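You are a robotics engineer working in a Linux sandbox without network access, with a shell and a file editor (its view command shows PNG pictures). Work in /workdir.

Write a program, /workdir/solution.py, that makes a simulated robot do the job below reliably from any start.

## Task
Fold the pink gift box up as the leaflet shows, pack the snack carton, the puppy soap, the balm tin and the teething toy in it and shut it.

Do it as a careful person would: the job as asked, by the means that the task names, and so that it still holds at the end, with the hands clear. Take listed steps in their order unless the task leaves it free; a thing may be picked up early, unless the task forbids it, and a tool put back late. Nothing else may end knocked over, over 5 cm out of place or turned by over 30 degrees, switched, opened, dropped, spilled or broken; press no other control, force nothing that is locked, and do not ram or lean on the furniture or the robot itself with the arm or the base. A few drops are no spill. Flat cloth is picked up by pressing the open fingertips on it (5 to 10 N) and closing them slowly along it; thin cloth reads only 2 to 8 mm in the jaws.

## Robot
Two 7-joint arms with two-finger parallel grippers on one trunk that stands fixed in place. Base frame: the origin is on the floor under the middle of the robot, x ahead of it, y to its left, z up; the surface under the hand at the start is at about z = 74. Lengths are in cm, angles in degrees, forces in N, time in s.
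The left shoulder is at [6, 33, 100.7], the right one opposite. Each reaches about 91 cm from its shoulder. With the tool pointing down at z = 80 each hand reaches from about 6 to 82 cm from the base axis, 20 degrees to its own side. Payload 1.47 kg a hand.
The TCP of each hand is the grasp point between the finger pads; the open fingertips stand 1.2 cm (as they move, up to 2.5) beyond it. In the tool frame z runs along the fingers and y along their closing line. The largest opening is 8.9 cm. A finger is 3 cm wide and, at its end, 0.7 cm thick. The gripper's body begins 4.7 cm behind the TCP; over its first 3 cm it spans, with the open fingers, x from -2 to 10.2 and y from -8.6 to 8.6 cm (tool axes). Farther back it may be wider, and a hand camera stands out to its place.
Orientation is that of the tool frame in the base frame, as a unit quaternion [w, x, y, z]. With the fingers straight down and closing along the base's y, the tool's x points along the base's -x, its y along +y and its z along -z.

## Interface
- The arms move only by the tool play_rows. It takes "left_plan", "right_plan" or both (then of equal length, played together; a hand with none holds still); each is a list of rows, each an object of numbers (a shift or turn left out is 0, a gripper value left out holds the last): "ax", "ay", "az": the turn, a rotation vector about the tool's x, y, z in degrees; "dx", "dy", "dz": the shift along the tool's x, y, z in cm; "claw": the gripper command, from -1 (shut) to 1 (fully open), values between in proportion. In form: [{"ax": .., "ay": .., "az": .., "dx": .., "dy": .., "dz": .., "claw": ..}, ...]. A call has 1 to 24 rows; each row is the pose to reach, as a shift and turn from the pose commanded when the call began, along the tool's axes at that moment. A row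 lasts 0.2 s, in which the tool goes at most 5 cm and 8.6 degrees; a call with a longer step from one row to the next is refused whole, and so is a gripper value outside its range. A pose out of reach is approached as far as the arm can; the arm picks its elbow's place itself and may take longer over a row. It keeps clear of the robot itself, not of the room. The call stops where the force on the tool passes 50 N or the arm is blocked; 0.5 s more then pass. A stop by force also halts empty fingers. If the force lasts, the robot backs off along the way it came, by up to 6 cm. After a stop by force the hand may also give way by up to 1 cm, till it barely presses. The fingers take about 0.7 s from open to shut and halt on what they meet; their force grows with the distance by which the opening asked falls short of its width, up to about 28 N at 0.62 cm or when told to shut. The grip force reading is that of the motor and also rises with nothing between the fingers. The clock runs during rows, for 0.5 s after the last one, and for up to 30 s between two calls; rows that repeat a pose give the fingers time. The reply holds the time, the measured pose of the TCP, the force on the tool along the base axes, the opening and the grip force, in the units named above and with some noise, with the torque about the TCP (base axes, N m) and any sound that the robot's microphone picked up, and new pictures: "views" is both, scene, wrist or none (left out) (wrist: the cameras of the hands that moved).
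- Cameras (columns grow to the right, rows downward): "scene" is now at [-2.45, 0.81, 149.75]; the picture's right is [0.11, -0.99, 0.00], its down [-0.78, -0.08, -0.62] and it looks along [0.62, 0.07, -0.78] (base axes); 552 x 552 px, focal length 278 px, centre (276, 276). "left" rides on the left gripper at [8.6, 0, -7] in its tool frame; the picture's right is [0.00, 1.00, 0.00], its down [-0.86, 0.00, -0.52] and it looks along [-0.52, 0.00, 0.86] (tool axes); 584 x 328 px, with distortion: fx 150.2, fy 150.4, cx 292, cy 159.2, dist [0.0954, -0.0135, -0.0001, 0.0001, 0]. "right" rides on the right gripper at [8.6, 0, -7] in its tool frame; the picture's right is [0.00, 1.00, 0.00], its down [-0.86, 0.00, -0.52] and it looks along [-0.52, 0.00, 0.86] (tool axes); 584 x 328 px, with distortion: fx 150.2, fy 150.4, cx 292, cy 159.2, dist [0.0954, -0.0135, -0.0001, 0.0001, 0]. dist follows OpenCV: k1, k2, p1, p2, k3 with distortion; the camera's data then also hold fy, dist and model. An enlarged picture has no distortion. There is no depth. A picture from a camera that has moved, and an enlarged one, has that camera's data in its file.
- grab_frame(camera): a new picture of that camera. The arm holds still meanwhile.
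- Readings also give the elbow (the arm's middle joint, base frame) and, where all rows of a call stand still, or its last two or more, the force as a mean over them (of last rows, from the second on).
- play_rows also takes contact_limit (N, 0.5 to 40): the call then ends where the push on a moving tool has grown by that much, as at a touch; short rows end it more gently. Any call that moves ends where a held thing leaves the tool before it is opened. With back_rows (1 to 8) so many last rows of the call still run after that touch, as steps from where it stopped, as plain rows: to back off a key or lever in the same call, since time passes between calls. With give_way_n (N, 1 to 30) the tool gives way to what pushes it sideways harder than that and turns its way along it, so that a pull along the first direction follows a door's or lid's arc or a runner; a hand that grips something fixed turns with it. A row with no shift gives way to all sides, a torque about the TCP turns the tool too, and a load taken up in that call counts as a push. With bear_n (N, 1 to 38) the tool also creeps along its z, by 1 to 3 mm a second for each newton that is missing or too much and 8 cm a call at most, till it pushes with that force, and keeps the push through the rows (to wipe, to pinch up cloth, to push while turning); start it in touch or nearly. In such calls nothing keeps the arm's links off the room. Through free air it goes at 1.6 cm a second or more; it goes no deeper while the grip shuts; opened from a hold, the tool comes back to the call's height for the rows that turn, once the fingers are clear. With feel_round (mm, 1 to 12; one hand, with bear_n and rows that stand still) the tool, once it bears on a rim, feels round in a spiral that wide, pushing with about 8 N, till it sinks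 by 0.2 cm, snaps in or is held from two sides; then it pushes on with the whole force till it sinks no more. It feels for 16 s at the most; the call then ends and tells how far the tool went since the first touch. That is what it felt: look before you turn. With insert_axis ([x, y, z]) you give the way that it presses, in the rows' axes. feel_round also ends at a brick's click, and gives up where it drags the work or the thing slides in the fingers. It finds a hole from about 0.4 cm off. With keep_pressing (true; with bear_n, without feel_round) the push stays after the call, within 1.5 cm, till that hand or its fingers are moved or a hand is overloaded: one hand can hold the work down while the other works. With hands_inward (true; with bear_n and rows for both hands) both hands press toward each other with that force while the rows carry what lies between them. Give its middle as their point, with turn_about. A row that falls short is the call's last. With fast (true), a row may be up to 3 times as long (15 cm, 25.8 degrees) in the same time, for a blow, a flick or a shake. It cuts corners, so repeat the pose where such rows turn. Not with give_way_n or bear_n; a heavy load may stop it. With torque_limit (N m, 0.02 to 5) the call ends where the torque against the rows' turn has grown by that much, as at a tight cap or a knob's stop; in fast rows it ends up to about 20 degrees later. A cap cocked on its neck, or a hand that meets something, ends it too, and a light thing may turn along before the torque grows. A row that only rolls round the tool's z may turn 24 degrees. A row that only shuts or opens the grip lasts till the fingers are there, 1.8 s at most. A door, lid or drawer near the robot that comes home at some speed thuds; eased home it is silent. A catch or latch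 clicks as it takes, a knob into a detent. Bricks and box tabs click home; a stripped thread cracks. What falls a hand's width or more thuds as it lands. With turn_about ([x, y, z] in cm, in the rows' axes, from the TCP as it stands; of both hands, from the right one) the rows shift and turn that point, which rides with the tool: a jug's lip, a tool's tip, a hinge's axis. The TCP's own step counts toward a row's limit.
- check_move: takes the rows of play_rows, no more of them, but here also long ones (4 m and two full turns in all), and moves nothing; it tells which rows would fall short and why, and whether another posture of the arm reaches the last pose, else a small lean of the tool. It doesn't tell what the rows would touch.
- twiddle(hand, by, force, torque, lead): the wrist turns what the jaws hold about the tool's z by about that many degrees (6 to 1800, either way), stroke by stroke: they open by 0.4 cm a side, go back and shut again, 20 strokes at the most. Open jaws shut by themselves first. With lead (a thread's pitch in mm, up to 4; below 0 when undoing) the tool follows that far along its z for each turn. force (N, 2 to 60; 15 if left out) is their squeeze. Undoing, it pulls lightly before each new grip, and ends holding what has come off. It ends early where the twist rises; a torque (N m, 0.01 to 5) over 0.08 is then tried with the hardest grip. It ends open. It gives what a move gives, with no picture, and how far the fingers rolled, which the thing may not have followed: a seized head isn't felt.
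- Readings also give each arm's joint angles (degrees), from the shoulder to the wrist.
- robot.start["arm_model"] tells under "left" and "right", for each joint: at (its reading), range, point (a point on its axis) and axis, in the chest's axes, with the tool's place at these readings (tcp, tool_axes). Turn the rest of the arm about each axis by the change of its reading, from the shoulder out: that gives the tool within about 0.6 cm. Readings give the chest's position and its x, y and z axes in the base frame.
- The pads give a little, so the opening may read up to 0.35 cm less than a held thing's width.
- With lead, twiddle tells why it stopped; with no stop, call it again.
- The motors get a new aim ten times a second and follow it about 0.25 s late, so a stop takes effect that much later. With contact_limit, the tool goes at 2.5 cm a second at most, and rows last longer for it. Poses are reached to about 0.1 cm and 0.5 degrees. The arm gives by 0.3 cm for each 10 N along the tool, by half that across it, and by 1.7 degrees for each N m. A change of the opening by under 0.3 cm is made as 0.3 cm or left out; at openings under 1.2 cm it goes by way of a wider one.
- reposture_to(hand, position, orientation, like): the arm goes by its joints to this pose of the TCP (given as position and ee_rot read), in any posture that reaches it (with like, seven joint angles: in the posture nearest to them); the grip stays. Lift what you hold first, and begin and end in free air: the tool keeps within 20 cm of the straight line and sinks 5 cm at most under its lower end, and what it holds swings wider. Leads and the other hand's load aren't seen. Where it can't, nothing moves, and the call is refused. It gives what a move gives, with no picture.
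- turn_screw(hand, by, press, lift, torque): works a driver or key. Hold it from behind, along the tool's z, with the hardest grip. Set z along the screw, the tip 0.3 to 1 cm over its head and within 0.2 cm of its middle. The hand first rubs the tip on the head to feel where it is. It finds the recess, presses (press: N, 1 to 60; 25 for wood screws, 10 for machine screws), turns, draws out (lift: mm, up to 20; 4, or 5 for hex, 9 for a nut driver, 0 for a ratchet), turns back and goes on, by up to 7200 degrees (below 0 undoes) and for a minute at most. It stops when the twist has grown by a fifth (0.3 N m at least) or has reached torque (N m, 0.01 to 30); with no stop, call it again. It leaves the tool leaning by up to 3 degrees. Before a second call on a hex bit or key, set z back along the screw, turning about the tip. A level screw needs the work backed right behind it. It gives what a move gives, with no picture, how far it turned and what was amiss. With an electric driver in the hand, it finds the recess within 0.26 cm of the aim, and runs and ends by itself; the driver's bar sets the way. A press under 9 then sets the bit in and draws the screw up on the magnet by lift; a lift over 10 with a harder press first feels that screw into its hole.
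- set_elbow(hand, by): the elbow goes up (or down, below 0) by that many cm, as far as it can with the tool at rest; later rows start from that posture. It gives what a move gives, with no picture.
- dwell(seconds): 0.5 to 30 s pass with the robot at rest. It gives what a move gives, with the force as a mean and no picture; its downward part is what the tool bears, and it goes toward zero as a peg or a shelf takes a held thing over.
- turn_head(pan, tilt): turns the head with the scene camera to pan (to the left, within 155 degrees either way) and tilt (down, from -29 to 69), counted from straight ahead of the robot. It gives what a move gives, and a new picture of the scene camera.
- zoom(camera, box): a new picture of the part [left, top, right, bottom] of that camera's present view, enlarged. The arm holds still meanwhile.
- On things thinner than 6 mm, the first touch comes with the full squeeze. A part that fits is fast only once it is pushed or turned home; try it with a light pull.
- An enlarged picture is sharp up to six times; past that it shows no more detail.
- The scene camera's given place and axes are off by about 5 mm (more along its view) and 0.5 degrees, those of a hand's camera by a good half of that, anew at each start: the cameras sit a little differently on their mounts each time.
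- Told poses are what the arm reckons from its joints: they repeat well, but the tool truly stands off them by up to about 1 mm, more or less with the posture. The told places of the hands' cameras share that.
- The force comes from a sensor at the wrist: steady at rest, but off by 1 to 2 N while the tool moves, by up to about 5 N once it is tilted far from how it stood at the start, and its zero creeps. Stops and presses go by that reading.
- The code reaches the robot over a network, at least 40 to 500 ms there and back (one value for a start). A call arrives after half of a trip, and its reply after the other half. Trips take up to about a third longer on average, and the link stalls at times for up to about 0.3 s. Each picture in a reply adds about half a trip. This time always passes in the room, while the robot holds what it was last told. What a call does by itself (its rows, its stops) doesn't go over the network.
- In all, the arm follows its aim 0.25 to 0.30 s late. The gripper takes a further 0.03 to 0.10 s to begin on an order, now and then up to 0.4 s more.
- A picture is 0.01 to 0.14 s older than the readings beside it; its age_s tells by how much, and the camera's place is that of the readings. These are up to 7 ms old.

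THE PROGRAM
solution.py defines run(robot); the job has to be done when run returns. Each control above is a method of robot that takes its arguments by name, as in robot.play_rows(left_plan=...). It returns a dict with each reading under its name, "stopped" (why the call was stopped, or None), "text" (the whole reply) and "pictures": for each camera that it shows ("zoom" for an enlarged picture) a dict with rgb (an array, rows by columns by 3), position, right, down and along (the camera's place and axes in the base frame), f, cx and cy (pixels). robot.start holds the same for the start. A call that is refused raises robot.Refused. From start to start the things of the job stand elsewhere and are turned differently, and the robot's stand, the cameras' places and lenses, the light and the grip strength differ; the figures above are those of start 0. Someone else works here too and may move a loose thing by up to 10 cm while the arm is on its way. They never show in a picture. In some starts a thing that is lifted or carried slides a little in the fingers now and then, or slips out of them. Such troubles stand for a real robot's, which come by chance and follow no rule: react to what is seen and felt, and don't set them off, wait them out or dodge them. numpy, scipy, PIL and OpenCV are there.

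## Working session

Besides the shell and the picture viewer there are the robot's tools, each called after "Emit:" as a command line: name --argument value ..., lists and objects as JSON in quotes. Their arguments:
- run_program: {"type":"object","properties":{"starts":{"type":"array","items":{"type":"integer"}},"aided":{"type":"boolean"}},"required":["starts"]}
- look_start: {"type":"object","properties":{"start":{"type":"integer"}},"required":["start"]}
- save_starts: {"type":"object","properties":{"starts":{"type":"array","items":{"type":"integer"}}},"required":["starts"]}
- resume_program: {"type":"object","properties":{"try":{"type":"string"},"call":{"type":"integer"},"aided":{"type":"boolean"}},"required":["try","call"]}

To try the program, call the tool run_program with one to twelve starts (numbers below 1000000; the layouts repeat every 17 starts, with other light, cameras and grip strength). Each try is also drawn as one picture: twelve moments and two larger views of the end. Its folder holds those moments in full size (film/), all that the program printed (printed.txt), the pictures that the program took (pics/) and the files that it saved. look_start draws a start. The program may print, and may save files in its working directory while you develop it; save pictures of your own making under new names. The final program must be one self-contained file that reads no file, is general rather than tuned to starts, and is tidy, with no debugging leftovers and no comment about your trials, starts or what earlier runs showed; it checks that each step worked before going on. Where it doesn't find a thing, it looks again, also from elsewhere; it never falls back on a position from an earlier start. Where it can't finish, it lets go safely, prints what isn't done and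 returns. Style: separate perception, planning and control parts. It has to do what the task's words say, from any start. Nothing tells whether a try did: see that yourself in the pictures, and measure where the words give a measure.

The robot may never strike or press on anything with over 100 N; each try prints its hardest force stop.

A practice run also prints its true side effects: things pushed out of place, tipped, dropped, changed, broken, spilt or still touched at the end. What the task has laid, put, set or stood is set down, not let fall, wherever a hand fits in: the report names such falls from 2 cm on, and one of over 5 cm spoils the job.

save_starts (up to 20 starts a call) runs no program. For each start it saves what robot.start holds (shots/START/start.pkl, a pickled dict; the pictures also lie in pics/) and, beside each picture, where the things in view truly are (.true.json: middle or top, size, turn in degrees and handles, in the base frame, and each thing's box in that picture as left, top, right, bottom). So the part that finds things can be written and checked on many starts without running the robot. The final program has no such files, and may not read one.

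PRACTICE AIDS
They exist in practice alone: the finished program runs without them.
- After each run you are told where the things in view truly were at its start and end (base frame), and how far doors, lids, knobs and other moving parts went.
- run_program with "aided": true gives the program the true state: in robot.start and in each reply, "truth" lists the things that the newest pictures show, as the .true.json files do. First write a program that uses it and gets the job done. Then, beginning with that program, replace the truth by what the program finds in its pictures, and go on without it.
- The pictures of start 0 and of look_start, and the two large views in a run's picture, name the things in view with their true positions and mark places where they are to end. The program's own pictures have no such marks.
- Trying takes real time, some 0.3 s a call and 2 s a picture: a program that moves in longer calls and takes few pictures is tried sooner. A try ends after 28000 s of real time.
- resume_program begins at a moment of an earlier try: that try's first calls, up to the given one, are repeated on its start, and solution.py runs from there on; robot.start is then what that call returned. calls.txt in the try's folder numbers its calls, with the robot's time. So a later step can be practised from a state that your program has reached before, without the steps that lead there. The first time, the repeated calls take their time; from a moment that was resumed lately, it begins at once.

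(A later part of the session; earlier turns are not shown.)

Emit:
run_program --starts '[34,35,36,40,42,43,44,49,56,63]' --aided true

```text
start 34: the program ran to its end; ended at 974 s after 400 calls; force stops 0; side effects: none; picture: runs/056_start34/film.png
truly, at the start (base frame, cm): pink gift box middle [60.6, 31.4, 74.1], turned -80.0 degrees; snack carton middle [70.1, -13.2, 75.8], turned 137.0 degrees; pink gift box inside top [61.0, 31.4, 74.3], turned -80.0 degrees; puppy soap middle [68.3, -20.8, 75.7], turned 144.0 degrees; balm tin middle [77.6, -10.6, 75.7], turned 140.0 degrees; teething toy middle [78.9, -3.3, 75.7], turned 145.0 degrees; pink gift box right front ear middle [54.0, 18.9, 74.1], turned to -0.0 degrees (shut 90.0, open 0.0); pink gift box front wall middle [52.0, 29.8, 74.1], turned to 0.0 degrees (shut 90.0, open 0.0); pink gift box right outer wall middle [62.6, 19.8, 74.1], turned to -0.0 degrees (shut 90.0, open 0.0); pink gift box right wall top middle [63.2, 16.6, 74.1], turned to 0.0 degrees (shut 90.0, open 0.0); pink gift box right inner wall middle [63.8, 13.5, 74.1], turned to 0.0 degrees (shut 90.0, open 0.0); pink gift box left front ear middle [50.1, 40.8, 74.1], turned to -0.0 degrees (shut 90.0, open 0.0); pink gift box right back ear middle [71.1, 21.9, 74.1], turned to 0.0 degrees (shut 90.0, open 0.0); pink gift box left outer wall middle [58.6, 42.9, 74.1], turned to -0.0 degrees (shut 90.0, open 0.0); pink gift box back wall middle [69.3, 32.9, 74.1], turned to -0.0 degrees (shut 90.0, open 0.0); pink gift box left wall top middle [58.0, 46.1, 74.1], turned to 0.0 degrees (shut 90.0, open 0.0)
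truly, at the end (base frame, cm): pink gift box middle [52.3, 14.0, 74.1], turned -93.0 degrees; snack carton middle [54.1, 10.2, 75.3], turned 176.0 degrees; pink gift box inside top [52.7, 14.0, 74.3], turned -93.0 degrees; puppy soap middle [55.8, 17.3, 75.2], turned 85.0 degrees; pink gift box left wall top middle [52.7, 22.5, 79.9], turned to 94.2 degrees (shut 90.0, open 0.0); pink gift box left front ear middle [49.4, 22.7, 76.9], turned to 89.5 degrees (shut 90.0, open 0.0); pink gift box left outer wall middle [52.8, 22.8, 77.1], turned to 89.6 degrees (shut 90.0, open 0.0); pink gift box left inner wall middle [52.7, 22.2, 77.0], turned to 86.0 degrees (shut 90.0, open 0.0); pink gift box right wall top middle [51.8, 5.5, 79.9], turned to 94.0 degrees (shut 90.0, open 0.0); pink gift box left back ear middle [56.0, 22.3, 76.9], turned to 89.5 degrees (shut 90.0, open 0.0); pink gift box right outer wall middle [51.8, 5.1, 77.1], turned to 89.6 degrees (shut 90.0, open 0.0); pink gift box right front ear middle [48.5, 5.7, 76.9], turned to 89.5 degrees (shut 90.0, open 0.0); pink gift box right inner wall middle [51.8, 5.8, 77.1], turned to 86.1 degrees (shut 90.0, open 0.0); pink gift box right lid wing middle [51.8, 6.7, 78.0], turned to 102.1 degrees (shut 90.0, open 0.0); pink gift box right back ear middle [55.1, 5.3, 76.9], turned to 89.5 degrees (shut 90.0, open 0.0); pink gift box lid middle [52.3, 14.0, 80.1], turned to 87.9 degrees (shut 90.0, open 0.0)
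truly, parts that move: pink gift box right front ear turns from 90 (shut) to 0 (open) degrees: -0 at the start, -49.4 to 152.1 on the way, 89.5 at the end; pink gift box front wall turns from 90 (shut) to 0 (open) degrees: 0 at the start, 0 to 152.1 on the way, 89.5 at the end; pink gift box right outer wall turns from 90 (shut) to 0 (open) degrees: -0 at the start, -0 to 90.5 on the way, 89.6 at the end; pink gift box right wall top turns from 90 (shut) to 0 (open) degrees: 0 at the start, -0.4 to 128 on the way, 94 at the end; pink gift box right inner wall turns from 90 (shut) to 0 (open) degrees: 0 at the start, 0 to 108.7 on the way, 86.1 at the end; pink gift box left front ear turns from 90 (shut) to 0 (open) degrees: -0 at the start, -49.4 to 151.6 on the way, 89.5 at the end; pink gift box right back ear turns from 90 (shut) to 0 (open) degrees: 0 at the start, -37.2 to 146.5 on the way, 89.5 at the end; pink gift box left outer wall turns from 90 (shut) to 0 (open) degrees: -0 at the start, -0 to 90.4 on the way, 89.6 at the end
The gift box is folded, packed and shut.

start 35: the program ran to its end; ended at 977 s after 402 calls; force stops 0; side effects: none; picture: runs/056_start35/film.png
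truly, at the start (base frame, cm): pink gift box middle [65.4, 27.5, 74.1], turned 42.0 degrees; snack carton middle [74.3, -18.3, 75.8], turned -79.0 degrees; pink gift box inside top [65.1, 27.8, 74.3], turned 42.0 degrees; puppy soap middle [80.2, -13.2, 75.7], turned -72.0 degrees; balm tin middle [66.7, -16.2, 75.7], turned -76.0 degrees; teething toy middle [61.5, -21.3, 75.7], turned -71.0 degrees; pink gift box left back ear middle [51.3, 26.6, 74.1], turned to 0.0 degrees (shut 90.0, open 0.0); pink gift box left outer wall middle [56.6, 19.7, 74.1], turned to -0.0 degrees (shut 90.0, open 0.0); pink gift box left wall top middle [54.2, 17.6, 74.1], turned to 0.0 degrees (shut 90.0, open 0.0); pink gift box back wall middle [59.5, 34.1, 74.1], turned to -0.0 degrees (shut 90.0, open 0.0); pink gift box left inner wall middle [51.8, 15.4, 74.1], turned to 0.0 degrees (shut 90.0, open 0.0); pink gift box left front ear middle [62.8, 13.7, 74.1], turned to -0.0 degrees (shut 90.0, open 0.0); pink gift box left lid wing middle [46.4, 34.1, 74.1], turned to 0.0 degrees (shut 90.0, open 0.0); pink gift box front wall middle [71.2, 21.0, 74.1], turned to 0.0 degrees (shut 90.0, open 0.0); pink gift box lid middle [53.8, 40.6, 74.1], turned to -0.0 degrees (shut 90.0, open 0.0); pink gift box right back ear middle [67.9, 41.4, 74.1], turned to 0.0 degrees (shut 90.0, open 0.0)
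truly, at the end (base frame, cm): pink gift box middle [58.1, 14.1, 74.1], turned -92.0 degrees; snack carton middle [60.2, 10.1, 75.3], turned -2.0 degrees; pink gift box inside top [58.5, 14.1, 74.3], turned -92.0 degrees; puppy soap middle [61.9, 17.3, 75.2], turned -94.0 degrees; balm tin middle [57.4, 18.3, 75.2], turned -57.0 degrees; teething toy middle [54.6, 11.5, 75.2], turned 88.0 degrees; pink gift box left wall top middle [58.4, 22.6, 79.9], turned to 94.5 degrees (shut 90.0, open 0.0); pink gift box left front ear middle [55.1, 22.7, 76.9], turned to 89.5 degrees (shut 90.0, open 0.0); pink gift box left outer wall middle [58.4, 22.9, 77.1], turned to 89.6 degrees (shut 90.0, open 0.0); pink gift box left lid wing middle [58.4, 21.3, 77.8], turned to 102.1 degrees (shut 90.0, open 0.0); pink gift box left inner wall middle [58.4, 22.3, 77.0], turned to 85.7 degrees (shut 90.0, open 0.0); pink gift box right wall top middle [57.9, 5.6, 79.9], turned to 93.8 degrees (shut 90.0, open 0.0); pink gift box left back ear middle [61.7, 22.5, 76.9], turned to 89.5 degrees (shut 90.0, open 0.0); pink gift box right outer wall middle [57.9, 5.2, 77.1], turned to 89.6 degrees (shut 90.0, open 0.0); pink gift box right front ear middle [54.6, 5.7, 76.9], turned to 89.5 degrees (shut 90.0, open 0.0); pink gift box right inner wall middle [57.9, 5.9, 77.1], turned to 86.2 degrees (shut 90.0, open 0.0)
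truly, parts that move: pink gift box left back ear turns from 90 (shut) to 0 (open) degrees: 0 at the start, -45.6 to 147.7 on the way, 89.5 at the end; pink gift box left outer wall turns from 90 (shut) to 0 (open) degrees: -0 at the start, -0 to 90.4 on the way, 89.6 at the end; pink gift box left wall top turns from 90 (shut) to 0 (open) degrees: 0 at the start, 0 to 129.4 on the way, 94.5 at the end; pink gift box back wall turns from 90 (shut) to 0 (open) degrees: -0 at the start, -0.7 to 152.6 on the way, 90.4 at the end; pink gift box left inner wall turns from 90 (shut) to 0 (open) degrees: 0 at the start, 0 to 109.6 on the way, 85.7 at the end; pink gift box left front ear turns from 90 (shut) to 0 (open) degrees: -0 at the start, -45.3 to 152.1 on the way, 89.5 at the end; pink gift box left lid wing turns from 90 (shut) to 0 (open) degrees: 0 at the start, 0 to 172 on the way, 102.1 at the end; pink gift box front wall turns from 90 (shut) to 0 (open) degrees: 0 at the start, -0.1 to 151 on the way, 89.8 at the end
The gift box is folded, packed and shut.

start 36: the program ran to its end; ended at 799 s after 362 calls; force stops 0; side effects: none; picture: runs/056_start36/film.png
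truly, at the start (base frame, cm): pink gift box middle [58.4, 24.5, 74.1], turned -82.0 degrees; snack carton middle [61.5, -18.7, 75.8], turned -110.0 degrees; pink gift box inside top [58.8, 24.5, 74.3], turned -82.0 degrees; puppy soap middle [69.2, -17.3, 75.7], turned -103.0 degrees; balm tin middle [56.1, -12.9, 75.7], turned -107.0 degrees; teething toy middle [48.9, -14.6, 75.7], turned -102.0 degrees; pink gift box front wall middle [49.7, 23.3, 74.1], turned to 0.0 degrees (shut 90.0, open 0.0); pink gift box right front ear middle [51.3, 12.3, 74.1], turned to -0.0 degrees (shut 90.0, open 0.0); pink gift box right outer wall middle [59.9, 12.8, 74.1], turned to -0.0 degrees (shut 90.0, open 0.0); pink gift box left front ear middle [48.3, 34.4, 74.1], turned to -0.0 degrees (shut 90.0, open 0.0); gift goods board middle [59.1, -16.4, 74.6], turned -107.0 degrees; pink gift box right wall top middle [60.4, 9.6, 74.1], turned to 0.0 degrees (shut 90.0, open 0.0); pink gift box right inner wall middle [60.8, 6.5, 74.1], turned to 0.0 degrees (shut 90.0, open 0.0); pink gift box left outer wall middle [56.8, 36.1, 74.1], turned to -0.0 degrees (shut 90.0, open 0.0); pink gift box back wall middle [67.1, 25.7, 74.1], turned to -0.0 degrees (shut 90.0, open 0.0); pink gift box right back ear middle [68.5, 14.6, 74.1], turned to 0.0 degrees (shut 90.0, open 0.0)
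truly, at the end (base frame, cm): pink gift box middle [47.7, 17.2, 74.1], turned -93.0 degrees; snack carton middle [49.3, 13.4, 75.3], turned -4.0 degrees; pink gift box inside top [48.1, 17.2, 74.3], turned -93.0 degrees; puppy soap middle [51.3, 20.5, 75.2], turned -95.0 degrees; balm tin middle [46.9, 21.5, 75.2], turned -94.0 degrees; teething toy middle [44.2, 14.8, 75.2], turned -94.0 degrees; pink gift box left wall top middle [48.1, 25.7, 79.9], turned to 94.5 degrees (shut 90.0, open 0.0); pink gift box left front ear middle [44.9, 25.9, 76.9], turned to 89.5 degrees (shut 90.0, open 0.0); pink gift box left outer wall middle [48.2, 26.1, 77.1], turned to 89.6 degrees (shut 90.0, open 0.0); pink gift box left lid wing middle [48.0, 24.5, 77.9], turned to 102.0 degrees (shut 90.0, open 0.0); pink gift box left inner wall middle [48.1, 25.4, 77.0], turned to 85.7 degrees (shut 90.0, open 0.0); pink gift box right wall top middle [47.2, 8.7, 79.9], turned to 93.8 degrees (shut 90.0, open 0.0); pink gift box left back ear middle [51.4, 25.5, 76.9], turned to 89.5 degrees (shut 90.0, open 0.0); pink gift box right outer wall middle [47.2, 8.4, 77.1], turned to 89.6 degrees (shut 90.0, open 0.0); pink gift box right front ear middle [43.9, 8.9, 76.9], turned to 89.5 degrees (shut 90.0, open 0.0); pink gift box right inner wall middle [47.2, 9.1, 77.1], turned to 86.0 degrees (shut 90.0, open 0.0)
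truly, parts that move: pink gift box front wall turns from 90 (shut) to 0 (open) degrees: 0 at the start, -0.1 to 152.1 on the way, 89.8 at the end; pink gift box right front ear turns from 90 (shut) to 0 (open) degrees: -0 at the start, -49.5 to 152.9 on the way, 89.5 at the end; pink gift box right outer wall turns from 90 (shut) to 0 (open) degrees: -0 at the start, -0 to 90.5 on the way, 89.6 at the end; pink gift box left front ear turns from 90 (shut) to 0 (open) degrees: -0 at the start, -49.5 to 152 on the way, 89.5 at the end; pink gift box right wall top turns from 90 (shut) to 0 (open) degrees: 0 at the start, -0.4 to 127.1 on the way, 93.8 at the end; pink gift box right inner wall turns from 90 (shut) to 0 (open) degrees: 0 at the start, 0 to 108.1 on the way, 86 at the end; pink gift box left outer wall turns from 90 (shut) to 0 (open) degrees: -0 at the start, -0 to 90.4 on the way, 89.6 at the end; pink gift box back wall turns from 90 (shut) to 0 (open) degrees: -0 at the start, -0.8 to 152.2 on the way, 90.6 at the end
The gift box is folded, packed and shut.

start 40: the program ran to its end; ended at 875 s after 367 calls; force stops 0; side effects: none; picture: runs/056_start40/film.png
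truly, at the start (base frame, cm): pink gift box middle [61.0, 19.5, 74.1], turned -139.0 degrees; snack carton middle [67.0, -24.9, 75.8], turned -105.0 degrees; pink gift box inside top [61.2, 19.2, 74.3], turned -139.0 degrees; puppy soap middle [74.6, -22.9, 75.7], turned -98.0 degrees; balm tin middle [61.2, -19.7, 75.7], turned -102.0 degrees; teething toy middle [54.2, -22.0, 75.7], turned -97.0 degrees; pink gift box right front ear middle [46.9, 18.8, 74.1], turned to -0.0 degrees (shut 90.0, open 0.0); pink gift box right wall top middle [49.6, 9.7, 74.1], turned to 0.0 degrees (shut 90.0, open 0.0); pink gift box right outer wall middle [52.1, 11.8, 74.1], turned to -0.0 degrees (shut 90.0, open 0.0); pink gift box right inner wall middle [47.2, 7.6, 74.1], turned to 0.0 degrees (shut 90.0, open 0.0); pink gift box front wall middle [55.2, 26.1, 74.1], turned to 0.0 degrees (shut 90.0, open 0.0); gift goods board middle [64.4, -22.9, 74.6], turned -102.0 degrees; pink gift box right back ear middle [58.2, 5.7, 74.1], turned to 0.0 degrees (shut 90.0, open 0.0); pink gift box back wall middle [66.7, 12.8, 74.1], turned to -0.0 degrees (shut 90.0, open 0.0); pink gift box left front ear middle [63.7, 33.3, 74.1], turned to -0.0 degrees (shut 90.0, open 0.0); pink gift box right lid wing middle [65.0, -0.3, 74.1], turned to 0.0 degrees (shut 90.0, open 0.0)
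truly, at the end (base frame, cm): pink gift box middle [48.1, 14.1, 74.1], turned -92.0 degrees; snack carton middle [49.8, 10.2, 75.3], turned -3.0 degrees; pink gift box inside top [48.5, 14.1, 74.3], turned -92.0 degrees; puppy soap middle [51.3, 17.3, 75.2], turned -94.0 degrees; balm tin middle [47.2, 18.4, 75.2], turned -81.0 degrees; teething toy middle [44.6, 11.6, 75.2], turned -93.0 degrees; pink gift box left wall top middle [48.4, 22.6, 79.9], turned to 94.6 degrees (shut 90.0, open 0.0); pink gift box left front ear middle [45.1, 22.7, 76.9], turned to 89.5 degrees (shut 90.0, open 0.0); pink gift box left outer wall middle [48.4, 22.9, 77.1], turned to 89.6 degrees (shut 90.0, open 0.0); pink gift box left lid wing middle [48.4, 21.3, 77.7], turned to 101.9 degrees (shut 90.0, open 0.0); pink gift box left inner wall middle [48.4, 22.3, 77.0], turned to 85.6 degrees (shut 90.0, open 0.0); pink gift box right wall top middle [47.7, 5.6, 79.9], turned to 93.9 degrees (shut 90.0, open 0.0); pink gift box left back ear middle [51.7, 22.5, 76.9], turned to 89.5 degrees (shut 90.0, open 0.0); pink gift box right outer wall middle [47.7, 5.2, 77.1], turned to 89.6 degrees (shut 90.0, open 0.0); pink gift box right front ear middle [44.4, 5.7, 76.9], turned to 89.5 degrees (shut 90.0, open 0.0); pink gift box right inner wall middle [47.7, 5.9, 77.1], turned to 86.2 degrees (shut 90.0, open 0.0)
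truly, parts that move: pink gift box right front ear turns from 90 (shut) to 0 (open) degrees: -0 at the start, -46.8 to 153.1 on the way, 89.5 at the end; pink gift box right wall top turns from 90 (shut) to 0 (open) degrees: 0 at the start, -0.4 to 127.3 on the way, 93.9 at the end; pink gift box right outer wall turns from 90 (shut) to 0 (open) degrees: -0 at the start, -0 to 90.5 on the way, 89.6 at the end; pink gift box right inner wall turns from 90 (shut) to 0 (open) degrees: 0 at the start, 0 to 109.4 on the way, 86.2 at the end; pink gift box front wall turns from 90 (shut) to 0 (open) degrees: 0 at the start, -0.3 to 151.4 on the way, 89.6 at the end; pink gift box right back ear turns from 90 (shut) to 0 (open) degrees: 0 at the start, -38.6 to 148.3 on the way, 89.5 at the end; pink gift box back wall turns from 90 (shut) to 0 (open) degrees: -0 at the start, -1 to 150.7 on the way, 90.4 at the end; pink gift box left front ear turns from 90 (shut) to 0 (open) degrees: -0 at the start, -46.8 to 152.5 on the way, 89.5 at the end
The gift box is folded, packed and shut.

start 42: the program ran to its end; ended at 899 s after 362 calls; force stops 0; side effects: none; picture: runs/056_start42/film.png
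truly, at the start (base frame, cm): pink gift box middle [55.8, 30.2, 74.1], turned -82.0 degrees; snack carton middle [62.1, -10.0, 75.8], turned 46.0 degrees; pink gift box inside top [56.2, 30.3, 74.3], turned -82.0 degrees; puppy soap middle [54.5, -8.1, 75.7], turned 53.0 degrees; balm tin middle [64.6, -17.5, 75.7], turned 49.0 degrees; teething toy middle [71.9, -18.9, 75.7], turned 54.0 degrees; pink gift box front wall middle [47.1, 29.1, 74.1], turned to 0.0 degrees (shut 90.0, open 0.0); pink gift box left front ear middle [45.7, 40.1, 74.1], turned to -0.0 degrees (shut 90.0, open 0.0); pink gift box right front ear middle [48.7, 18.1, 74.1], turned to -0.0 degrees (shut 90.0, open 0.0); pink gift box left outer wall middle [54.2, 41.9, 74.1], turned to -0.0 degrees (shut 90.0, open 0.0); pink gift box right outer wall middle [57.4, 18.6, 74.1], turned to -0.0 degrees (shut 90.0, open 0.0); pink gift box left wall top middle [53.8, 45.1, 74.1], turned to 0.0 degrees (shut 90.0, open 0.0); pink gift box right wall top middle [57.8, 15.4, 74.1], turned to 0.0 degrees (shut 90.0, open 0.0); pink gift box back wall middle [64.5, 31.4, 74.1], turned to -0.0 degrees (shut 90.0, open 0.0); pink gift box left inner wall middle [53.4, 48.2, 74.1], turned to 0.0 degrees (shut 90.0, open 0.0); pink gift box right inner wall middle [58.2, 12.2, 74.1], turned to 0.0 degrees (shut 90.0, open 0.0)
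truly, at the end (base frame, cm): pink gift box middle [48.1, 14.4, 74.1], turned -93.0 degrees; snack carton middle [50.1, 10.4, 75.3], turned 177.0 degrees; pink gift box inside top [48.5, 14.3, 74.3], turned -93.0 degrees; puppy soap middle [51.9, 17.5, 75.2], turned 87.0 degrees; balm tin middle [47.5, 18.3, 75.2], turned 72.0 degrees; teething toy middle [44.7, 11.7, 75.2], turned 87.0 degrees; pink gift box left wall top middle [48.5, 22.9, 79.9], turned to 94.4 degrees (shut 90.0, open 0.0); pink gift box left front ear middle [45.2, 23.0, 76.9], turned to 89.5 degrees (shut 90.0, open 0.0); pink gift box left outer wall middle [48.5, 23.2, 77.1], turned to 89.6 degrees (shut 90.0, open 0.0); pink gift box left lid wing middle [48.4, 21.6, 77.9], turned to 102.1 degrees (shut 90.0, open 0.0); pink gift box left inner wall middle [48.5, 22.5, 77.0], turned to 85.8 degrees (shut 90.0, open 0.0); pink gift box right wall top middle [47.7, 5.9, 79.9], turned to 93.8 degrees (shut 90.0, open 0.0); pink gift box left back ear middle [51.7, 22.7, 76.9], turned to 89.5 degrees (shut 90.0, open 0.0); pink gift box right outer wall middle [47.7, 5.5, 77.1], turned to 89.6 degrees (shut 90.0, open 0.0); pink gift box right front ear middle [44.4, 6.0, 76.9], turned to 89.5 degrees (shut 90.0, open 0.0); pink gift box right inner wall middle [47.8, 6.2, 77.1], turned to 86.2 degrees (shut 90.0, open 0.0)
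truly, parts that move: pink gift box front wall turns from 90 (shut) to 0 (open) degrees: 0 at the start, 0 to 151.7 on the way, 89.4 at the end; pink gift box left front ear turns from 90 (shut) to 0 (open) degrees: -0 at the start, -48 to 152.8 on the way, 89.5 at the end; pink gift box right front ear turns from 90 (shut) to 0 (open) degrees: -0 at the start, -48 to 152.9 on the way, 89.5 at the end; pink gift box left outer wall turns from 90 (shut) to 0 (open) degrees: -0 at the start, -0 to 90.4 on the way, 89.6 at the end; pink gift box right outer wall turns from 90 (shut) to 0 (open) degrees: -0 at the start, -0 to 90.5 on the way, 89.6 at the end; pink gift box left wall top turns from 90 (shut) to 0 (open) degrees: 0 at the start, 0 to 127.8 on the way, 94.4 at the end; pink gift box right wall top turns from 90 (shut) to 0 (open) degrees: 0 at the start, -0.4 to 126.5 on the way, 93.8 at the end; pink gift box back wall turns from 90 (shut) to 0 (open) degrees: -0 at the start, -0.6 to 152.2 on the way, 91 at the end
The gift box is folded, packed and shut.

start 43: the program ran to its end; ended at 931 s after 425 calls; force stops 0; side effects: none; picture: runs/056_start43/film.png
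truly, at the start (base frame, cm): pink gift box middle [49.4, 33.3, 74.1], turned -90.0 degrees; snack carton middle [69.6, -18.5, 75.8], turned -154.0 degrees; pink gift box inside top [49.8, 33.3, 74.3], turned -90.0 degrees; puppy soap middle [76.1, -23.0, 75.7], turned -147.0 degrees; balm tin middle [69.9, -10.7, 75.7], turned -151.0 degrees; teething toy middle [63.6, -6.8, 75.7], turned -146.0 degrees; pink gift box front wall middle [40.7, 33.3, 74.1], turned to -0.0 degrees (shut 90.0, open 0.0); pink gift box right front ear middle [40.7, 22.2, 74.1], turned to -0.0 degrees (shut 90.0, open 0.0); pink gift box right outer wall middle [49.4, 21.5, 74.1], turned to -0.0 degrees (shut 90.0, open 0.0); pink gift box right wall top middle [49.4, 18.3, 74.1], turned to 0.0 degrees (shut 90.0, open 0.0); pink gift box back wall middle [58.3, 33.2, 74.1], turned to -0.0 degrees (shut 90.0, open 0.0); pink gift box right inner wall middle [49.4, 15.1, 74.1], turned to 0.0 degrees (shut 90.0, open 0.0); pink gift box right back ear middle [58.1, 22.1, 74.1], turned to 0.0 degrees (shut 90.0, open 0.0); pink gift box left front ear middle [40.8, 44.4, 74.1], turned to -0.0 degrees (shut 90.0, open 0.0); pink gift box left outer wall middle [49.5, 45.0, 74.1], turned to -0.0 degrees (shut 90.0, open 0.0); pink gift box left wall top middle [49.5, 48.3, 74.1], turned to 0.0 degrees (shut 90.0, open 0.0)
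truly, at the end (base frame, cm): pink gift box middle [48.0, 14.2, 74.1], turned -92.0 degrees; snack carton middle [50.1, 10.2, 75.3], turned -2.0 degrees; pink gift box inside top [48.4, 14.2, 74.3], turned -92.0 degrees; puppy soap middle [51.5, 17.5, 75.2], turned -94.0 degrees; balm tin middle [47.3, 18.4, 75.2], turned -133.0 degrees; teething toy middle [44.7, 11.7, 75.2], turned -91.0 degrees; pink gift box left wall top middle [48.3, 22.7, 79.9], turned to 94.4 degrees (shut 90.0, open 0.0); pink gift box left front ear middle [45.0, 22.8, 76.9], turned to 89.5 degrees (shut 90.0, open 0.0); pink gift box left outer wall middle [48.3, 23.0, 77.1], turned to 89.6 degrees (shut 90.0, open 0.0); pink gift box left lid wing middle [48.3, 21.4, 77.6], turned to 101.7 degrees (shut 90.0, open 0.0); pink gift box left inner wall middle [48.3, 22.3, 77.0], turned to 85.8 degrees (shut 90.0, open 0.0); pink gift box right wall top middle [47.7, 5.7, 79.9], turned to 93.8 degrees (shut 90.0, open 0.0); pink gift box left back ear middle [51.6, 22.6, 76.9], turned to 89.5 degrees (shut 90.0, open 0.0); pink gift box right outer wall middle [47.7, 5.3, 77.1], turned to 89.6 degrees (shut 90.0, open 0.0); pink gift box right front ear middle [44.4, 5.8, 76.9], turned to 89.5 degrees (shut 90.0, open 0.0); pink gift box right inner wall middle [47.7, 6.0, 77.1], turned to 86.2 degrees (shut 90.0, open 0.0)
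truly, parts that move: pink gift box front wall turns from 90 (shut) to 0 (open) degrees: -0 at the start, -0.2 to 152.2 on the way, 89.6 at the end; pink gift box right front ear turns from 90 (shut) to 0 (open) degrees: -0 at the start, -49.8 to 150.3 on the way, 89.5 at the end; pink gift box right outer wall turns from 90 (shut) to 0 (open) degrees: -0 at the start, -0 to 90.5 on the way, 89.6 at the end; pink gift box right wall top turns from 90 (shut) to 0 (open) degrees: 0 at the start, -0.4 to 126.5 on the way, 93.8 at the end; pink gift box back wall turns from 90 (shut) to 0 (open) degrees: -0 at the start, -0.9 to 150.8 on the way, 90.9 at the end; pink gift box right inner wall turns from 90 (shut) to 0 (open) degrees: 0 at the start, 0 to 109.5 on the way, 86.2 at the end; pink gift box right back ear turns from 90 (shut) to 0 (open) degrees: 0 at the start, -38.9 to 147.3 on the way, 89.5 at the end; pink gift box left front ear turns from 90 (shut) to 0 (open) degrees: -0 at the start, -49.8 to 153.8 on the way, 89.5 at the end
The gift box is folded, packed and shut.

start 44: the program ran to its end; ended at 820 s after 380 calls; force stops 0; side effects: none; picture: runs/056_start44/film.png
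truly, at the start (base frame, cm): pink gift box middle [56.9, 14.1, 74.1], turned -127.0 degrees; snack carton middle [56.5, -24.8, 75.8], turned 85.0 degrees; pink gift box inside top [57.2, 13.9, 74.3], turned -127.0 degrees; puppy soap middle [49.4, -28.1, 75.7], turned 92.0 degrees; balm tin middle [63.1, -29.0, 75.7], turned 88.0 degrees; teething toy middle [69.6, -25.4, 75.7], turned 93.0 degrees; pink gift box right front ear middle [43.3, 10.4, 74.1], turned to -0.0 degrees (shut 90.0, open 0.0); pink gift box right outer wall middle [49.8, 4.7, 74.1], turned to -0.0 degrees (shut 90.0, open 0.0); pink gift box right wall top middle [47.9, 2.1, 74.1], turned to 0.0 degrees (shut 90.0, open 0.0); pink gift box front wall middle [49.9, 19.4, 74.1], turned to 0.0 degrees (shut 90.0, open 0.0); gift goods board middle [59.4, -26.4, 74.6], turned 88.0 degrees; pink gift box right inner wall middle [46.0, -0.4, 74.1], turned to 0.0 degrees (shut 90.0, open 0.0); pink gift box right back ear middle [57.1, 0.0, 74.1], turned to 0.0 degrees (shut 90.0, open 0.0); pink gift box back wall middle [63.9, 8.8, 74.1], turned to -0.0 degrees (shut 90.0, open 0.0); pink gift box left front ear middle [56.6, 28.2, 74.1], turned to -0.0 degrees (shut 90.0, open 0.0); pink gift box left outer wall middle [63.9, 23.5, 74.1], turned to -0.0 degrees (shut 90.0, open 0.0)
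truly, at the end (base frame, cm): pink gift box middle [47.4, 14.0, 74.1], turned -93.0 degrees; snack carton middle [49.0, 10.2, 75.3], turned 177.0 degrees; pink gift box inside top [47.8, 14.0, 74.3], turned -93.0 degrees; puppy soap middle [51.0, 17.3, 75.2], turned -94.0 degrees; balm tin middle [46.9, 18.2, 75.2], turned 119.0 degrees; teething toy middle [43.8, 11.7, 75.2], turned -93.0 degrees; pink gift box left wall top middle [47.8, 22.5, 79.9], turned to 94.4 degrees (shut 90.0, open 0.0); pink gift box left front ear middle [44.5, 22.6, 76.9], turned to 89.5 degrees (shut 90.0, open 0.0); pink gift box left outer wall middle [47.8, 22.8, 77.1], turned to 89.6 degrees (shut 90.0, open 0.0); pink gift box left lid wing middle [47.7, 21.2, 77.9], turned to 101.9 degrees (shut 90.0, open 0.0); pink gift box left inner wall middle [47.8, 22.2, 77.0], turned to 85.8 degrees (shut 90.0, open 0.0); pink gift box right wall top middle [47.1, 5.5, 79.9], turned to 93.9 degrees (shut 90.0, open 0.0); pink gift box left back ear middle [51.1, 22.3, 76.9], turned to 89.5 degrees (shut 90.0, open 0.0); pink gift box right outer wall middle [47.1, 5.1, 77.1], turned to 89.6 degrees (shut 90.0, open 0.0); pink gift box right front ear middle [43.8, 5.6, 76.9], turned to 89.5 degrees (shut 90.0, open 0.0); pink gift box right inner wall middle [47.1, 5.8, 77.1], turned to 86.3 degrees (shut 90.0, open 0.0)
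truly, parts that move: pink gift box right front ear turns from 90 (shut) to 0 (open) degrees: -0 at the start, -48.6 to 154.1 on the way, 89.5 at the end; pink gift box right outer wall turns from 90 (shut) to 0 (open) degrees: -0 at the start, -0 to 90.5 on the way, 89.6 at the end; pink gift box right wall top turns from 90 (shut) to 0 (open) degrees: 0 at the start, -0.5 to 126 on the way, 93.9 at the end; pink gift box front wall turns from 90 (shut) to 0 (open) degrees: 0 at the start, -0.1 to 151.8 on the way, 89.6 at the end; pink gift box right inner wall turns from 90 (shut) to 0 (open) degrees: 0 at the start, 0 to 110 on the way, 86.3 at the end; pink gift box right back ear turns from 90 (shut) to 0 (open) degrees: 0 at the start, -34 to 146.9 on the way, 89.5 at the end; pink gift box back wall turns from 90 (shut) to 0 (open) degrees: -0 at the start, -0.6 to 149.6 on the way, 90.8 at the end; pink gift box left front ear turns from 90 (shut) to 0 (open) degrees: -0 at the start, -48.6 to 152.2 on the way, 89.5 at the end
The gift box is folded, packed and shut.

start 49: the program ran to its end; ended at 936 s after 436 calls; force stops 0; side effects: none; picture: runs/056_start49/film.png
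truly, at the start (base frame, cm): pink gift box middle [57.6, 15.4, 74.1], turned -3.0 degrees; snack carton middle [76.7, -15.9, 75.8], turned -86.0 degrees; pink gift box inside top [57.7, 15.8, 74.3], turned -3.0 degrees; puppy soap middle [83.2, -11.5, 75.7], turned -79.0 degrees; balm tin middle [69.5, -12.7, 75.7], turned -83.0 degrees; teething toy middle [63.6, -17.2, 75.7], turned -78.0 degrees; pink gift box left wall top middle [42.7, 16.2, 74.1], turned to -0.0 degrees (shut 90.0, open 0.0); pink gift box left inner wall middle [39.5, 16.3, 74.1], turned to -0.0 degrees (shut 90.0, open 0.0); pink gift box left outer wall middle [45.9, 16.0, 74.1], turned to -0.0 degrees (shut 90.0, open 0.0); pink gift box left back ear middle [47.0, 24.6, 74.1], turned to 0.0 degrees (shut 90.0, open 0.0); gift goods board middle [73.5, -14.7, 74.6], turned -83.0 degrees; pink gift box left front ear middle [46.1, 7.3, 74.1], turned to -0.0 degrees (shut 90.0, open 0.0); pink gift box left lid wing middle [48.7, 33.4, 74.1], turned to 0.0 degrees (shut 90.0, open 0.0); pink gift box back wall middle [58.1, 24.2, 74.1], turned to -0.0 degrees (shut 90.0, open 0.0); pink gift box lid middle [58.5, 32.8, 74.1], turned to -0.0 degrees (shut 90.0, open 0.0); pink gift box front wall middle [57.2, 6.6, 74.1], turned to 0.0 degrees (shut 90.0, open 0.0)
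truly, at the end (base frame, cm): pink gift box middle [47.8, 14.2, 74.1], turned -92.0 degrees; snack carton middle [49.8, 10.3, 75.3], turned 177.0 degrees; pink gift box inside top [48.2, 14.2, 74.3], turned -92.0 degrees; balm tin middle [46.9, 18.4, 75.2], turned -62.0 degrees; teething toy middle [44.3, 11.6, 75.2], turned 88.0 degrees; pink gift box left wall top middle [48.1, 22.7, 79.9], turned to 94.5 degrees (shut 90.0, open 0.0); pink gift box left front ear middle [44.8, 22.8, 76.9], turned to 89.5 degrees (shut 90.0, open 0.0); pink gift box left outer wall middle [48.1, 23.0, 77.1], turned to 89.6 degrees (shut 90.0, open 0.0); pink gift box left lid wing middle [48.1, 21.4, 77.8], turned to 101.9 degrees (shut 90.0, open 0.0); pink gift box left inner wall middle [48.1, 22.4, 77.0], turned to 85.7 degrees (shut 90.0, open 0.0); pink gift box right wall top middle [47.6, 5.7, 79.9], turned to 93.8 degrees (shut 90.0, open 0.0); pink gift box left back ear middle [51.4, 22.6, 76.9], turned to 89.5 degrees (shut 90.0, open 0.0); pink gift box right outer wall middle [47.6, 5.3, 77.1], turned to 89.6 degrees (shut 90.0, open 0.0); pink gift box right front ear middle [44.3, 5.8, 76.9], turned to 89.5 degrees (shut 90.0, open 0.0); pink gift box right inner wall middle [47.6, 6.0, 77.1], turned to 86.2 degrees (shut 90.0, open 0.0); pink gift box right lid wing middle [47.7, 6.9, 77.8], turned to 101.9 degrees (shut 90.0, open 0.0)
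truly, parts that move: pink gift box left wall top turns from 90 (shut) to 0 (open) degrees: -0 at the start, -0 to 131.1 on the way, 94.5 at the end; pink gift box left inner wall turns from 90 (shut) to 0 (open) degrees: -0 at the start, -0 to 109.8 on the way, 85.7 at the end; pink gift box left outer wall turns from 90 (shut) to 0 (open) degrees: -0 at the start, -0 to 90.6 on the way, 89.6 at the end; pink gift box left back ear turns from 90 (shut) to 0 (open) degrees: 0 at the start, -35.6 to 150.4 on the way, 89.5 at the end; pink gift box left front ear turns from 90 (shut) to 0 (open) degrees: -0 at the start, -49.2 to 154.8 on the way, 89.5 at the end; pink gift box left lid wing turns from 90 (shut) to 0 (open) degrees: 0 at the start, 0 to 172 on the way, 101.9 at the end; pink gift box back wall turns from 90 (shut) to 0 (open) degrees: -0 at the start, -0.7 to 150 on the way, 90.3 at the end; pink gift box lid turns from 90 (shut) to 0 (open) degrees: -0 at the start, -2.1 to 90.8 on the way, 90.8 at the end
The gift box is folded, packed and shut.

start 56: the program ran to its end; ended at 816 s after 379 calls; force stops 0; side effects: none; picture: runs/056_start56/film.png
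truly, at the start (base frame, cm): pink gift box middle [55.5, 22.3, 74.1], turned -88.0 degrees; snack carton middle [59.9, -24.0, 75.8], turned -159.0 degrees; pink gift box inside top [55.9, 22.3, 74.3], turned -88.0 degrees; puppy soap middle [65.9, -29.1, 75.7], turned -152.0 degrees; balm tin middle [60.9, -16.2, 75.7], turned -156.0 degrees; teething toy middle [54.9, -11.8, 75.7], turned -151.0 degrees; gift goods board middle [60.1, -20.7, 74.6], turned -156.0 degrees; pink gift box front wall middle [46.7, 21.9, 74.1], turned to 0.0 degrees (shut 90.0, open 0.0); pink gift box right front ear middle [47.3, 10.8, 74.1], turned to -0.0 degrees (shut 90.0, open 0.0); pink gift box right outer wall middle [56.0, 10.6, 74.1], turned to -0.0 degrees (shut 90.0, open 0.0); pink gift box right wall top middle [56.1, 7.3, 74.1], turned to 0.0 degrees (shut 90.0, open 0.0); pink gift box left front ear middle [46.4, 33.0, 74.1], turned to -0.0 degrees (shut 90.0, open 0.0); pink gift box right inner wall middle [56.3, 4.2, 74.1], turned to 0.0 degrees (shut 90.0, open 0.0); pink gift box left outer wall middle [55.0, 34.0, 74.1], turned to -0.0 degrees (shut 90.0, open 0.0); pink gift box back wall middle [64.3, 22.7, 74.1], turned to -0.0 degrees (shut 90.0, open 0.0); pink gift box right back ear middle [64.6, 11.6, 74.1], turned to 0.0 degrees (shut 90.0, open 0.0)
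truly, at the end (base frame, cm): pink gift box middle [47.9, 14.2, 74.1], turned -92.0 degrees; snack carton middle [50.0, 10.7, 75.3], turned -2.0 degrees; pink gift box inside top [48.3, 14.2, 74.3], turned -92.0 degrees; puppy soap middle [51.6, 17.5, 75.2], turned -94.0 degrees; balm tin middle [47.3, 18.5, 75.2], turned -137.0 degrees; teething toy middle [44.3, 11.8, 75.2], turned -92.0 degrees; pink gift box left wall top middle [48.2, 22.8, 79.9], turned to 94.3 degrees (shut 90.0, open 0.0); pink gift box left front ear middle [44.9, 22.9, 76.9], turned to 89.5 degrees (shut 90.0, open 0.0); pink gift box left outer wall middle [48.2, 23.1, 77.1], turned to 89.6 degrees (shut 90.0, open 0.0); pink gift box left lid wing middle [48.2, 21.5, 77.8], turned to 102.0 degrees (shut 90.0, open 0.0); pink gift box left inner wall middle [48.2, 22.4, 77.0], turned to 85.9 degrees (shut 90.0, open 0.0); pink gift box right wall top middle [47.5, 5.7, 79.9], turned to 93.8 degrees (shut 90.0, open 0.0); pink gift box left back ear middle [51.5, 22.6, 76.9], turned to 89.5 degrees (shut 90.0, open 0.0); pink gift box right outer wall middle [47.5, 5.4, 77.1], turned to 89.6 degrees (shut 90.0, open 0.0); pink gift box right front ear middle [44.3, 5.9, 76.9], turned to 89.5 degrees (shut 90.0, open 0.0); pink gift box right inner wall middle [47.6, 6.1, 77.1], turned to 86.3 degrees (shut 90.0, open 0.0)
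truly, parts that move: pink gift box front wall turns from 90 (shut) to 0 (open) degrees: 0 at the start, -0.1 to 152.4 on the way, 89.9 at the end; pink gift box right front ear turns from 90 (shut) to 0 (open) degrees: -0 at the start, -50.6 to 153.7 on the way, 89.5 at the end; pink gift box right outer wall turns from 90 (shut) to 0 (open) degrees: -0 at the start, -0 to 90.5 on the way, 89.6 at the end; pink gift box right wall top turns from 90 (shut) to 0 (open) degrees: 0 at the start, -0.4 to 127.7 on the way, 93.8 at the end; pink gift box left front ear turns from 90 (shut) to 0 (open) degrees: -0 at the start, -50.6 to 154.1 on the way, 89.5 at the end; pink gift box right inner wall turns from 90 (shut) to 0 (open) degrees: 0 at the start, 0 to 109.3 on the way, 86.3 at the end; pink gift box left outer wall turns from 90 (shut) to 0 (open) degrees: -0 at the start, -0 to 90.5 on the way, 89.6 at the end; pink gift box back wall turns from 90 (shut) to 0 (open) degrees: -0 at the start, -0.8 to 149.6 on the way, 90.3 at the end
The gift box is folded, packed and shut.

start 63: the program ran to its end; ended at 844 s after 408 calls; force stops 0; side effects: none; picture: runs/056_start63/film.png
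truly, at the start (base frame, cm): pink gift box middle [57.1, 24.2, 74.1], turned -109.0 degrees; snack carton middle [64.3, -8.4, 75.8], turned 26.0 degrees; pink gift box inside top [57.4, 24.1, 74.3], turned -109.0 degrees; puppy soap middle [57.9, -4.0, 75.7], turned 33.0 degrees; balm tin middle [64.1, -16.3, 75.7], turned 29.0 degrees; teething toy middle [70.5, -20.1, 75.7], turned 34.0 degrees; pink gift box front wall middle [48.8, 27.0, 74.1], turned to 0.0 degrees (shut 90.0, open 0.0); pink gift box right front ear middle [45.3, 16.5, 74.1], turned to -0.0 degrees (shut 90.0, open 0.0); pink gift box left front ear middle [52.4, 37.5, 74.1], turned to -0.0 degrees (shut 90.0, open 0.0); pink gift box right outer wall middle [53.3, 13.1, 74.1], turned to -0.0 degrees (shut 90.0, open 0.0); pink gift box right wall top middle [52.3, 10.0, 74.1], turned to 0.0 degrees (shut 90.0, open 0.0); pink gift box left outer wall middle [60.8, 35.4, 74.1], turned to -0.0 degrees (shut 90.0, open 0.0); pink gift box right inner wall middle [51.2, 7.0, 74.1], turned to 0.0 degrees (shut 90.0, open 0.0); pink gift box back wall middle [65.4, 21.4, 74.1], turned to -0.0 degrees (shut 90.0, open 0.0); pink gift box left wall top middle [61.9, 38.4, 74.1], turned to 0.0 degrees (shut 90.0, open 0.0); pink gift box right back ear middle [61.7, 10.9, 74.1], turned to 0.0 degrees (shut 90.0, open 0.0)
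truly, at the end (base frame, cm): pink gift box middle [48.1, 16.1, 74.1], turned -93.0 degrees; snack carton middle [50.1, 12.2, 75.3], turned 177.0 degrees; pink gift box inside top [48.5, 16.1, 74.3], turned -93.0 degrees; puppy soap middle [51.9, 19.4, 75.2], turned 85.0 degrees; balm tin middle [47.6, 20.1, 75.2], turned 49.0 degrees; teething toy middle [44.4, 13.6, 75.2], turned 87.0 degrees; pink gift box left wall top middle [48.5, 24.6, 79.9], turned to 94.6 degrees (shut 90.0, open 0.0); pink gift box left front ear middle [45.2, 24.7, 76.9], turned to 89.5 degrees (shut 90.0, open 0.0); pink gift box left outer wall middle [48.5, 24.9, 77.1], turned to 89.6 degrees (shut 90.0, open 0.0); pink gift box left lid wing middle [48.5, 23.3, 77.7], turned to 101.9 degrees (shut 90.0, open 0.0); pink gift box left inner wall middle [48.5, 24.2, 77.0], turned to 85.5 degrees (shut 90.0, open 0.0); pink gift box right wall top middle [47.6, 7.6, 79.9], turned to 93.8 degrees (shut 90.0, open 0.0); pink gift box left back ear middle [51.8, 24.4, 76.9], turned to 89.5 degrees (shut 90.0, open 0.0); pink gift box right outer wall middle [47.6, 7.2, 77.1], turned to 89.6 degrees (shut 90.0, open 0.0); pink gift box right front ear middle [44.4, 7.7, 76.9], turned to 89.5 degrees (shut 90.0, open 0.0); pink gift box right inner wall middle [47.7, 7.9, 77.1], turned to 86.0 degrees (shut 90.0, open 0.0)
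truly, parts that move: pink gift box front wall turns from 90 (shut) to 0 (open) degrees: 0 at the start, -0.1 to 152.1 on the way, 89.8 at the end; pink gift box right front ear turns from 90 (shut) to 0 (open) degrees: -0 at the start, -49.4 to 151.8 on the way, 89.5 at the end; pink gift box left front ear turns from 90 (shut) to 0 (open) degrees: -0 at the start, -49.4 to 154.2 on the way, 89.5 at the end; pink gift box right outer wall turns from 90 (shut) to 0 (open) degrees: -0 at the start, -0 to 90.5 on the way, 89.6 at the end; pink gift box right wall top turns from 90 (shut) to 0 (open) degrees: 0 at the start, -0.4 to 128.1 on the way, 93.8 at the end; pink gift box left outer wall turns from 90 (shut) to 0 (open) degrees: -0 at the start, -0 to 90.5 on the way, 89.6 at the end; pink gift box right inner wall turns from 90 (shut) to 0 (open) degrees: 0 at the start, 0 to 107 on the way, 86 at the end; pink gift box back wall turns from 90 (shut) to 0 (open) degrees: -0 at the start, -0.9 to 148.6 on the way, 90.1 at the end
The gift box is folded, packed and shut.
```

```bash
cd /workdir; tmp/sm 056
```

```text
== 056_start34
edge 45.2 -90.0 work [47.2 18. ] e(0.36 0.11 -0.3) back=8 flap=-4 back=89 front=91 Rbe=88 Rfe=90 Lbe=88 Lfe=91 back=89   
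223 pack.search tin board [24.45 26.12] e [ 1.03 -0.01] 12 
240 pack.is_packed.sight carton box [3.14 2.87] e [0.99 0.01] 2 
249 pack.approach.sight soap board [34.33 15.82] e [-0.02  0.35] -1 
288 pack.is_packed.sight tin box [-4.43 -0.55] e [0.91 0.4 ] 2 
303 pack.lay.carry row 6 (right hand): the held thing left the tool 
310 pack.approach.sight toy table [26.62 -1.52] e [ 0.39 -0.05] 0 
325 pack.is_packed.sight toy box [ 2.62 -2.95] e [ 1.17 -0.04] 2 Lw=103  Rw=103 
PRINT The gift box is folded, packed and shut. 
END calls 400 t 973.7 
== 056_start35
edge 49.8 -90.0 work [51.8 18. ] e(-0.06 -0.28 -0.6) back=9 back=32 back=91 front=90 Rbe=88 Rfe=89 Lbe=88 Lfe=92 back=90   
246 pack.pick.sight carton board [31.3  16.41] e [-0.01  1.1 ] 0 Lw=103  Rw=103 
PRINT The gift box is folded, packed and shut. 
END calls 402 t 977.0 
== 056_start36
edge 39.6 -90.0 work [41.6 21. ] e(-0.38 0.30 -0.5) back=9 flap=-4 back=91 front=91 Rbe=87 Rfe=90 Lbe=88 Lfe=92 back=91   Lw=103  Rw=103 
PRINT The gift box is folded, packed and shut. 
END calls 362 t 799.0 
== 056_start40
edge 40.5 -90.2 work [42.49 17.99] e(0.46 -0.12 -0.6) back=9 flap=-5 back=90 front=91 Rbe=88 Rfe=90 Lbe=89 Lfe=92 back=90   
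232 pack.is_packed.sight carton box [3.31 2.71] e [0.99 0.01] 0 Lw=102  Rw=103 
PRINT The gift box is folded, packed and shut. 
END calls 367 t 875.3 
== 056_start42
edge 39.6 -90.2 work [41.59 17.99] e(-0.33 -0.44 -0.7) back=9 flap=-5 back=91 front=91 Rbe=88 Rfe=90 Lbe=89 Lfe=93 back=91   Lw=103  Rw=102 
PRINT The gift box is folded, packed and shut. 
END calls 362 t 898.6 
== 056_start43
edge 39.4 -90.0 work [41.4 18. ] e(-0.58 0.06 -0.1) back=9 flap=-5 back=90 front=91 Rbe=89 Rfe=88 Lbe=90 Lfe=93 back=90   
218 pack.search right hand out of reach: row 4 (row 4: the arm is stretched; short by 3.1 cm and 
227 pack.pick.sight carton board [32.63 22.93] e [-1.74 -0.96] -6 
239 pack.pick.sight carton board [32.65 22.79] e [-1.88 -0.98] -5 
248 pack.pull_clear row 16 (right hand): TOUCH 
272 pack.is_packed.sight carton box [3.45 2.71] e [ 0.92 -0.13] 0 Lw=103  Rw=102 
PRINT The gift box is folded, packed and shut. 
END calls 425 t 931.1 
== 056_start44
edge 39.5 -89.6 work [41.51 18.01] e(-0.53 1.29 0.5) back=10 flap=-4 back=89 front=91 Rbe=87 Rfe=91 Lbe=89 Lfe=92 back=89   
244 pack.approach.sight soap board [42.2   1.61] e [-0.41 -0.07] -0 Lw=103  Rw=103 
PRINT The gift box is folded, packed and shut. 
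END calls 380 t 819.6 
== 056_start49
edge 40.2 -89.4 work [42.22 18.02] e(0.28 0.40 0.6) back=10 flap=-5 back=89 front=91 Rbe=89 Rfe=87 Lbe=90 Rw=5 Rw=5 Rw=5  
237 pack.search right hand out of reach: row 3 (row 3: the arm is stretched; short by 0.9 cm and 
242 pack.search soap board [25.49 36.4 ] e [ 0.95 -0.14] -4 
249 pack.pick.sight carton board [20.95 26.52] e [-1.9   5.86] 68 
254 pack.search soap board [25.55 36.43] e [ 0.99 -0.2 ] -4 
261 pack.pick.sight carton board [21.99 27.08] e [-1.35  4.81] 82 
266 pack.search soap board [25.55 36.52] e [ 1.07 -0.2 ] -4 
270 pack.pull_clear row 16 (right hand): TOUCH 
295 pack.is_packed.sight carton box [3.52 2.9 ] e [ 0.98 -0.07] -0 Lw=102  Rw=102 
PRINT The gift box is folded, packed and shut. 
END calls 436 t 935.8 
== 056_start56
edge 39.3 -89.8 work [41.31 18.01] e(-0.74 0.20 0.6) back=10 flap=-4 back=89 front=91 Rbe=89 Rfe=90 Lbe=90 Lfe=93 back=89   Lw=103  Rw=103 
PRINT The gift box is folded, packed and shut. 
END calls 379 t 815.6 
== 056_start63
edge 39.8 -90.2 work [41.8  19.99] e(-0.17 0.08 0.0) back=10 flap=-5 back=88 front=91 Rbe=88 Rfe=89 Lbe=89 Lfe=93 back=88  Lfe=95 
257 pack.lay.carry row 9 (right hand): the held thing left the tool Lw=103 Lfe=95 Rw=102 
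PRINT The gift box is folded, packed and shut. 
END calls 408 t 844.3 
```

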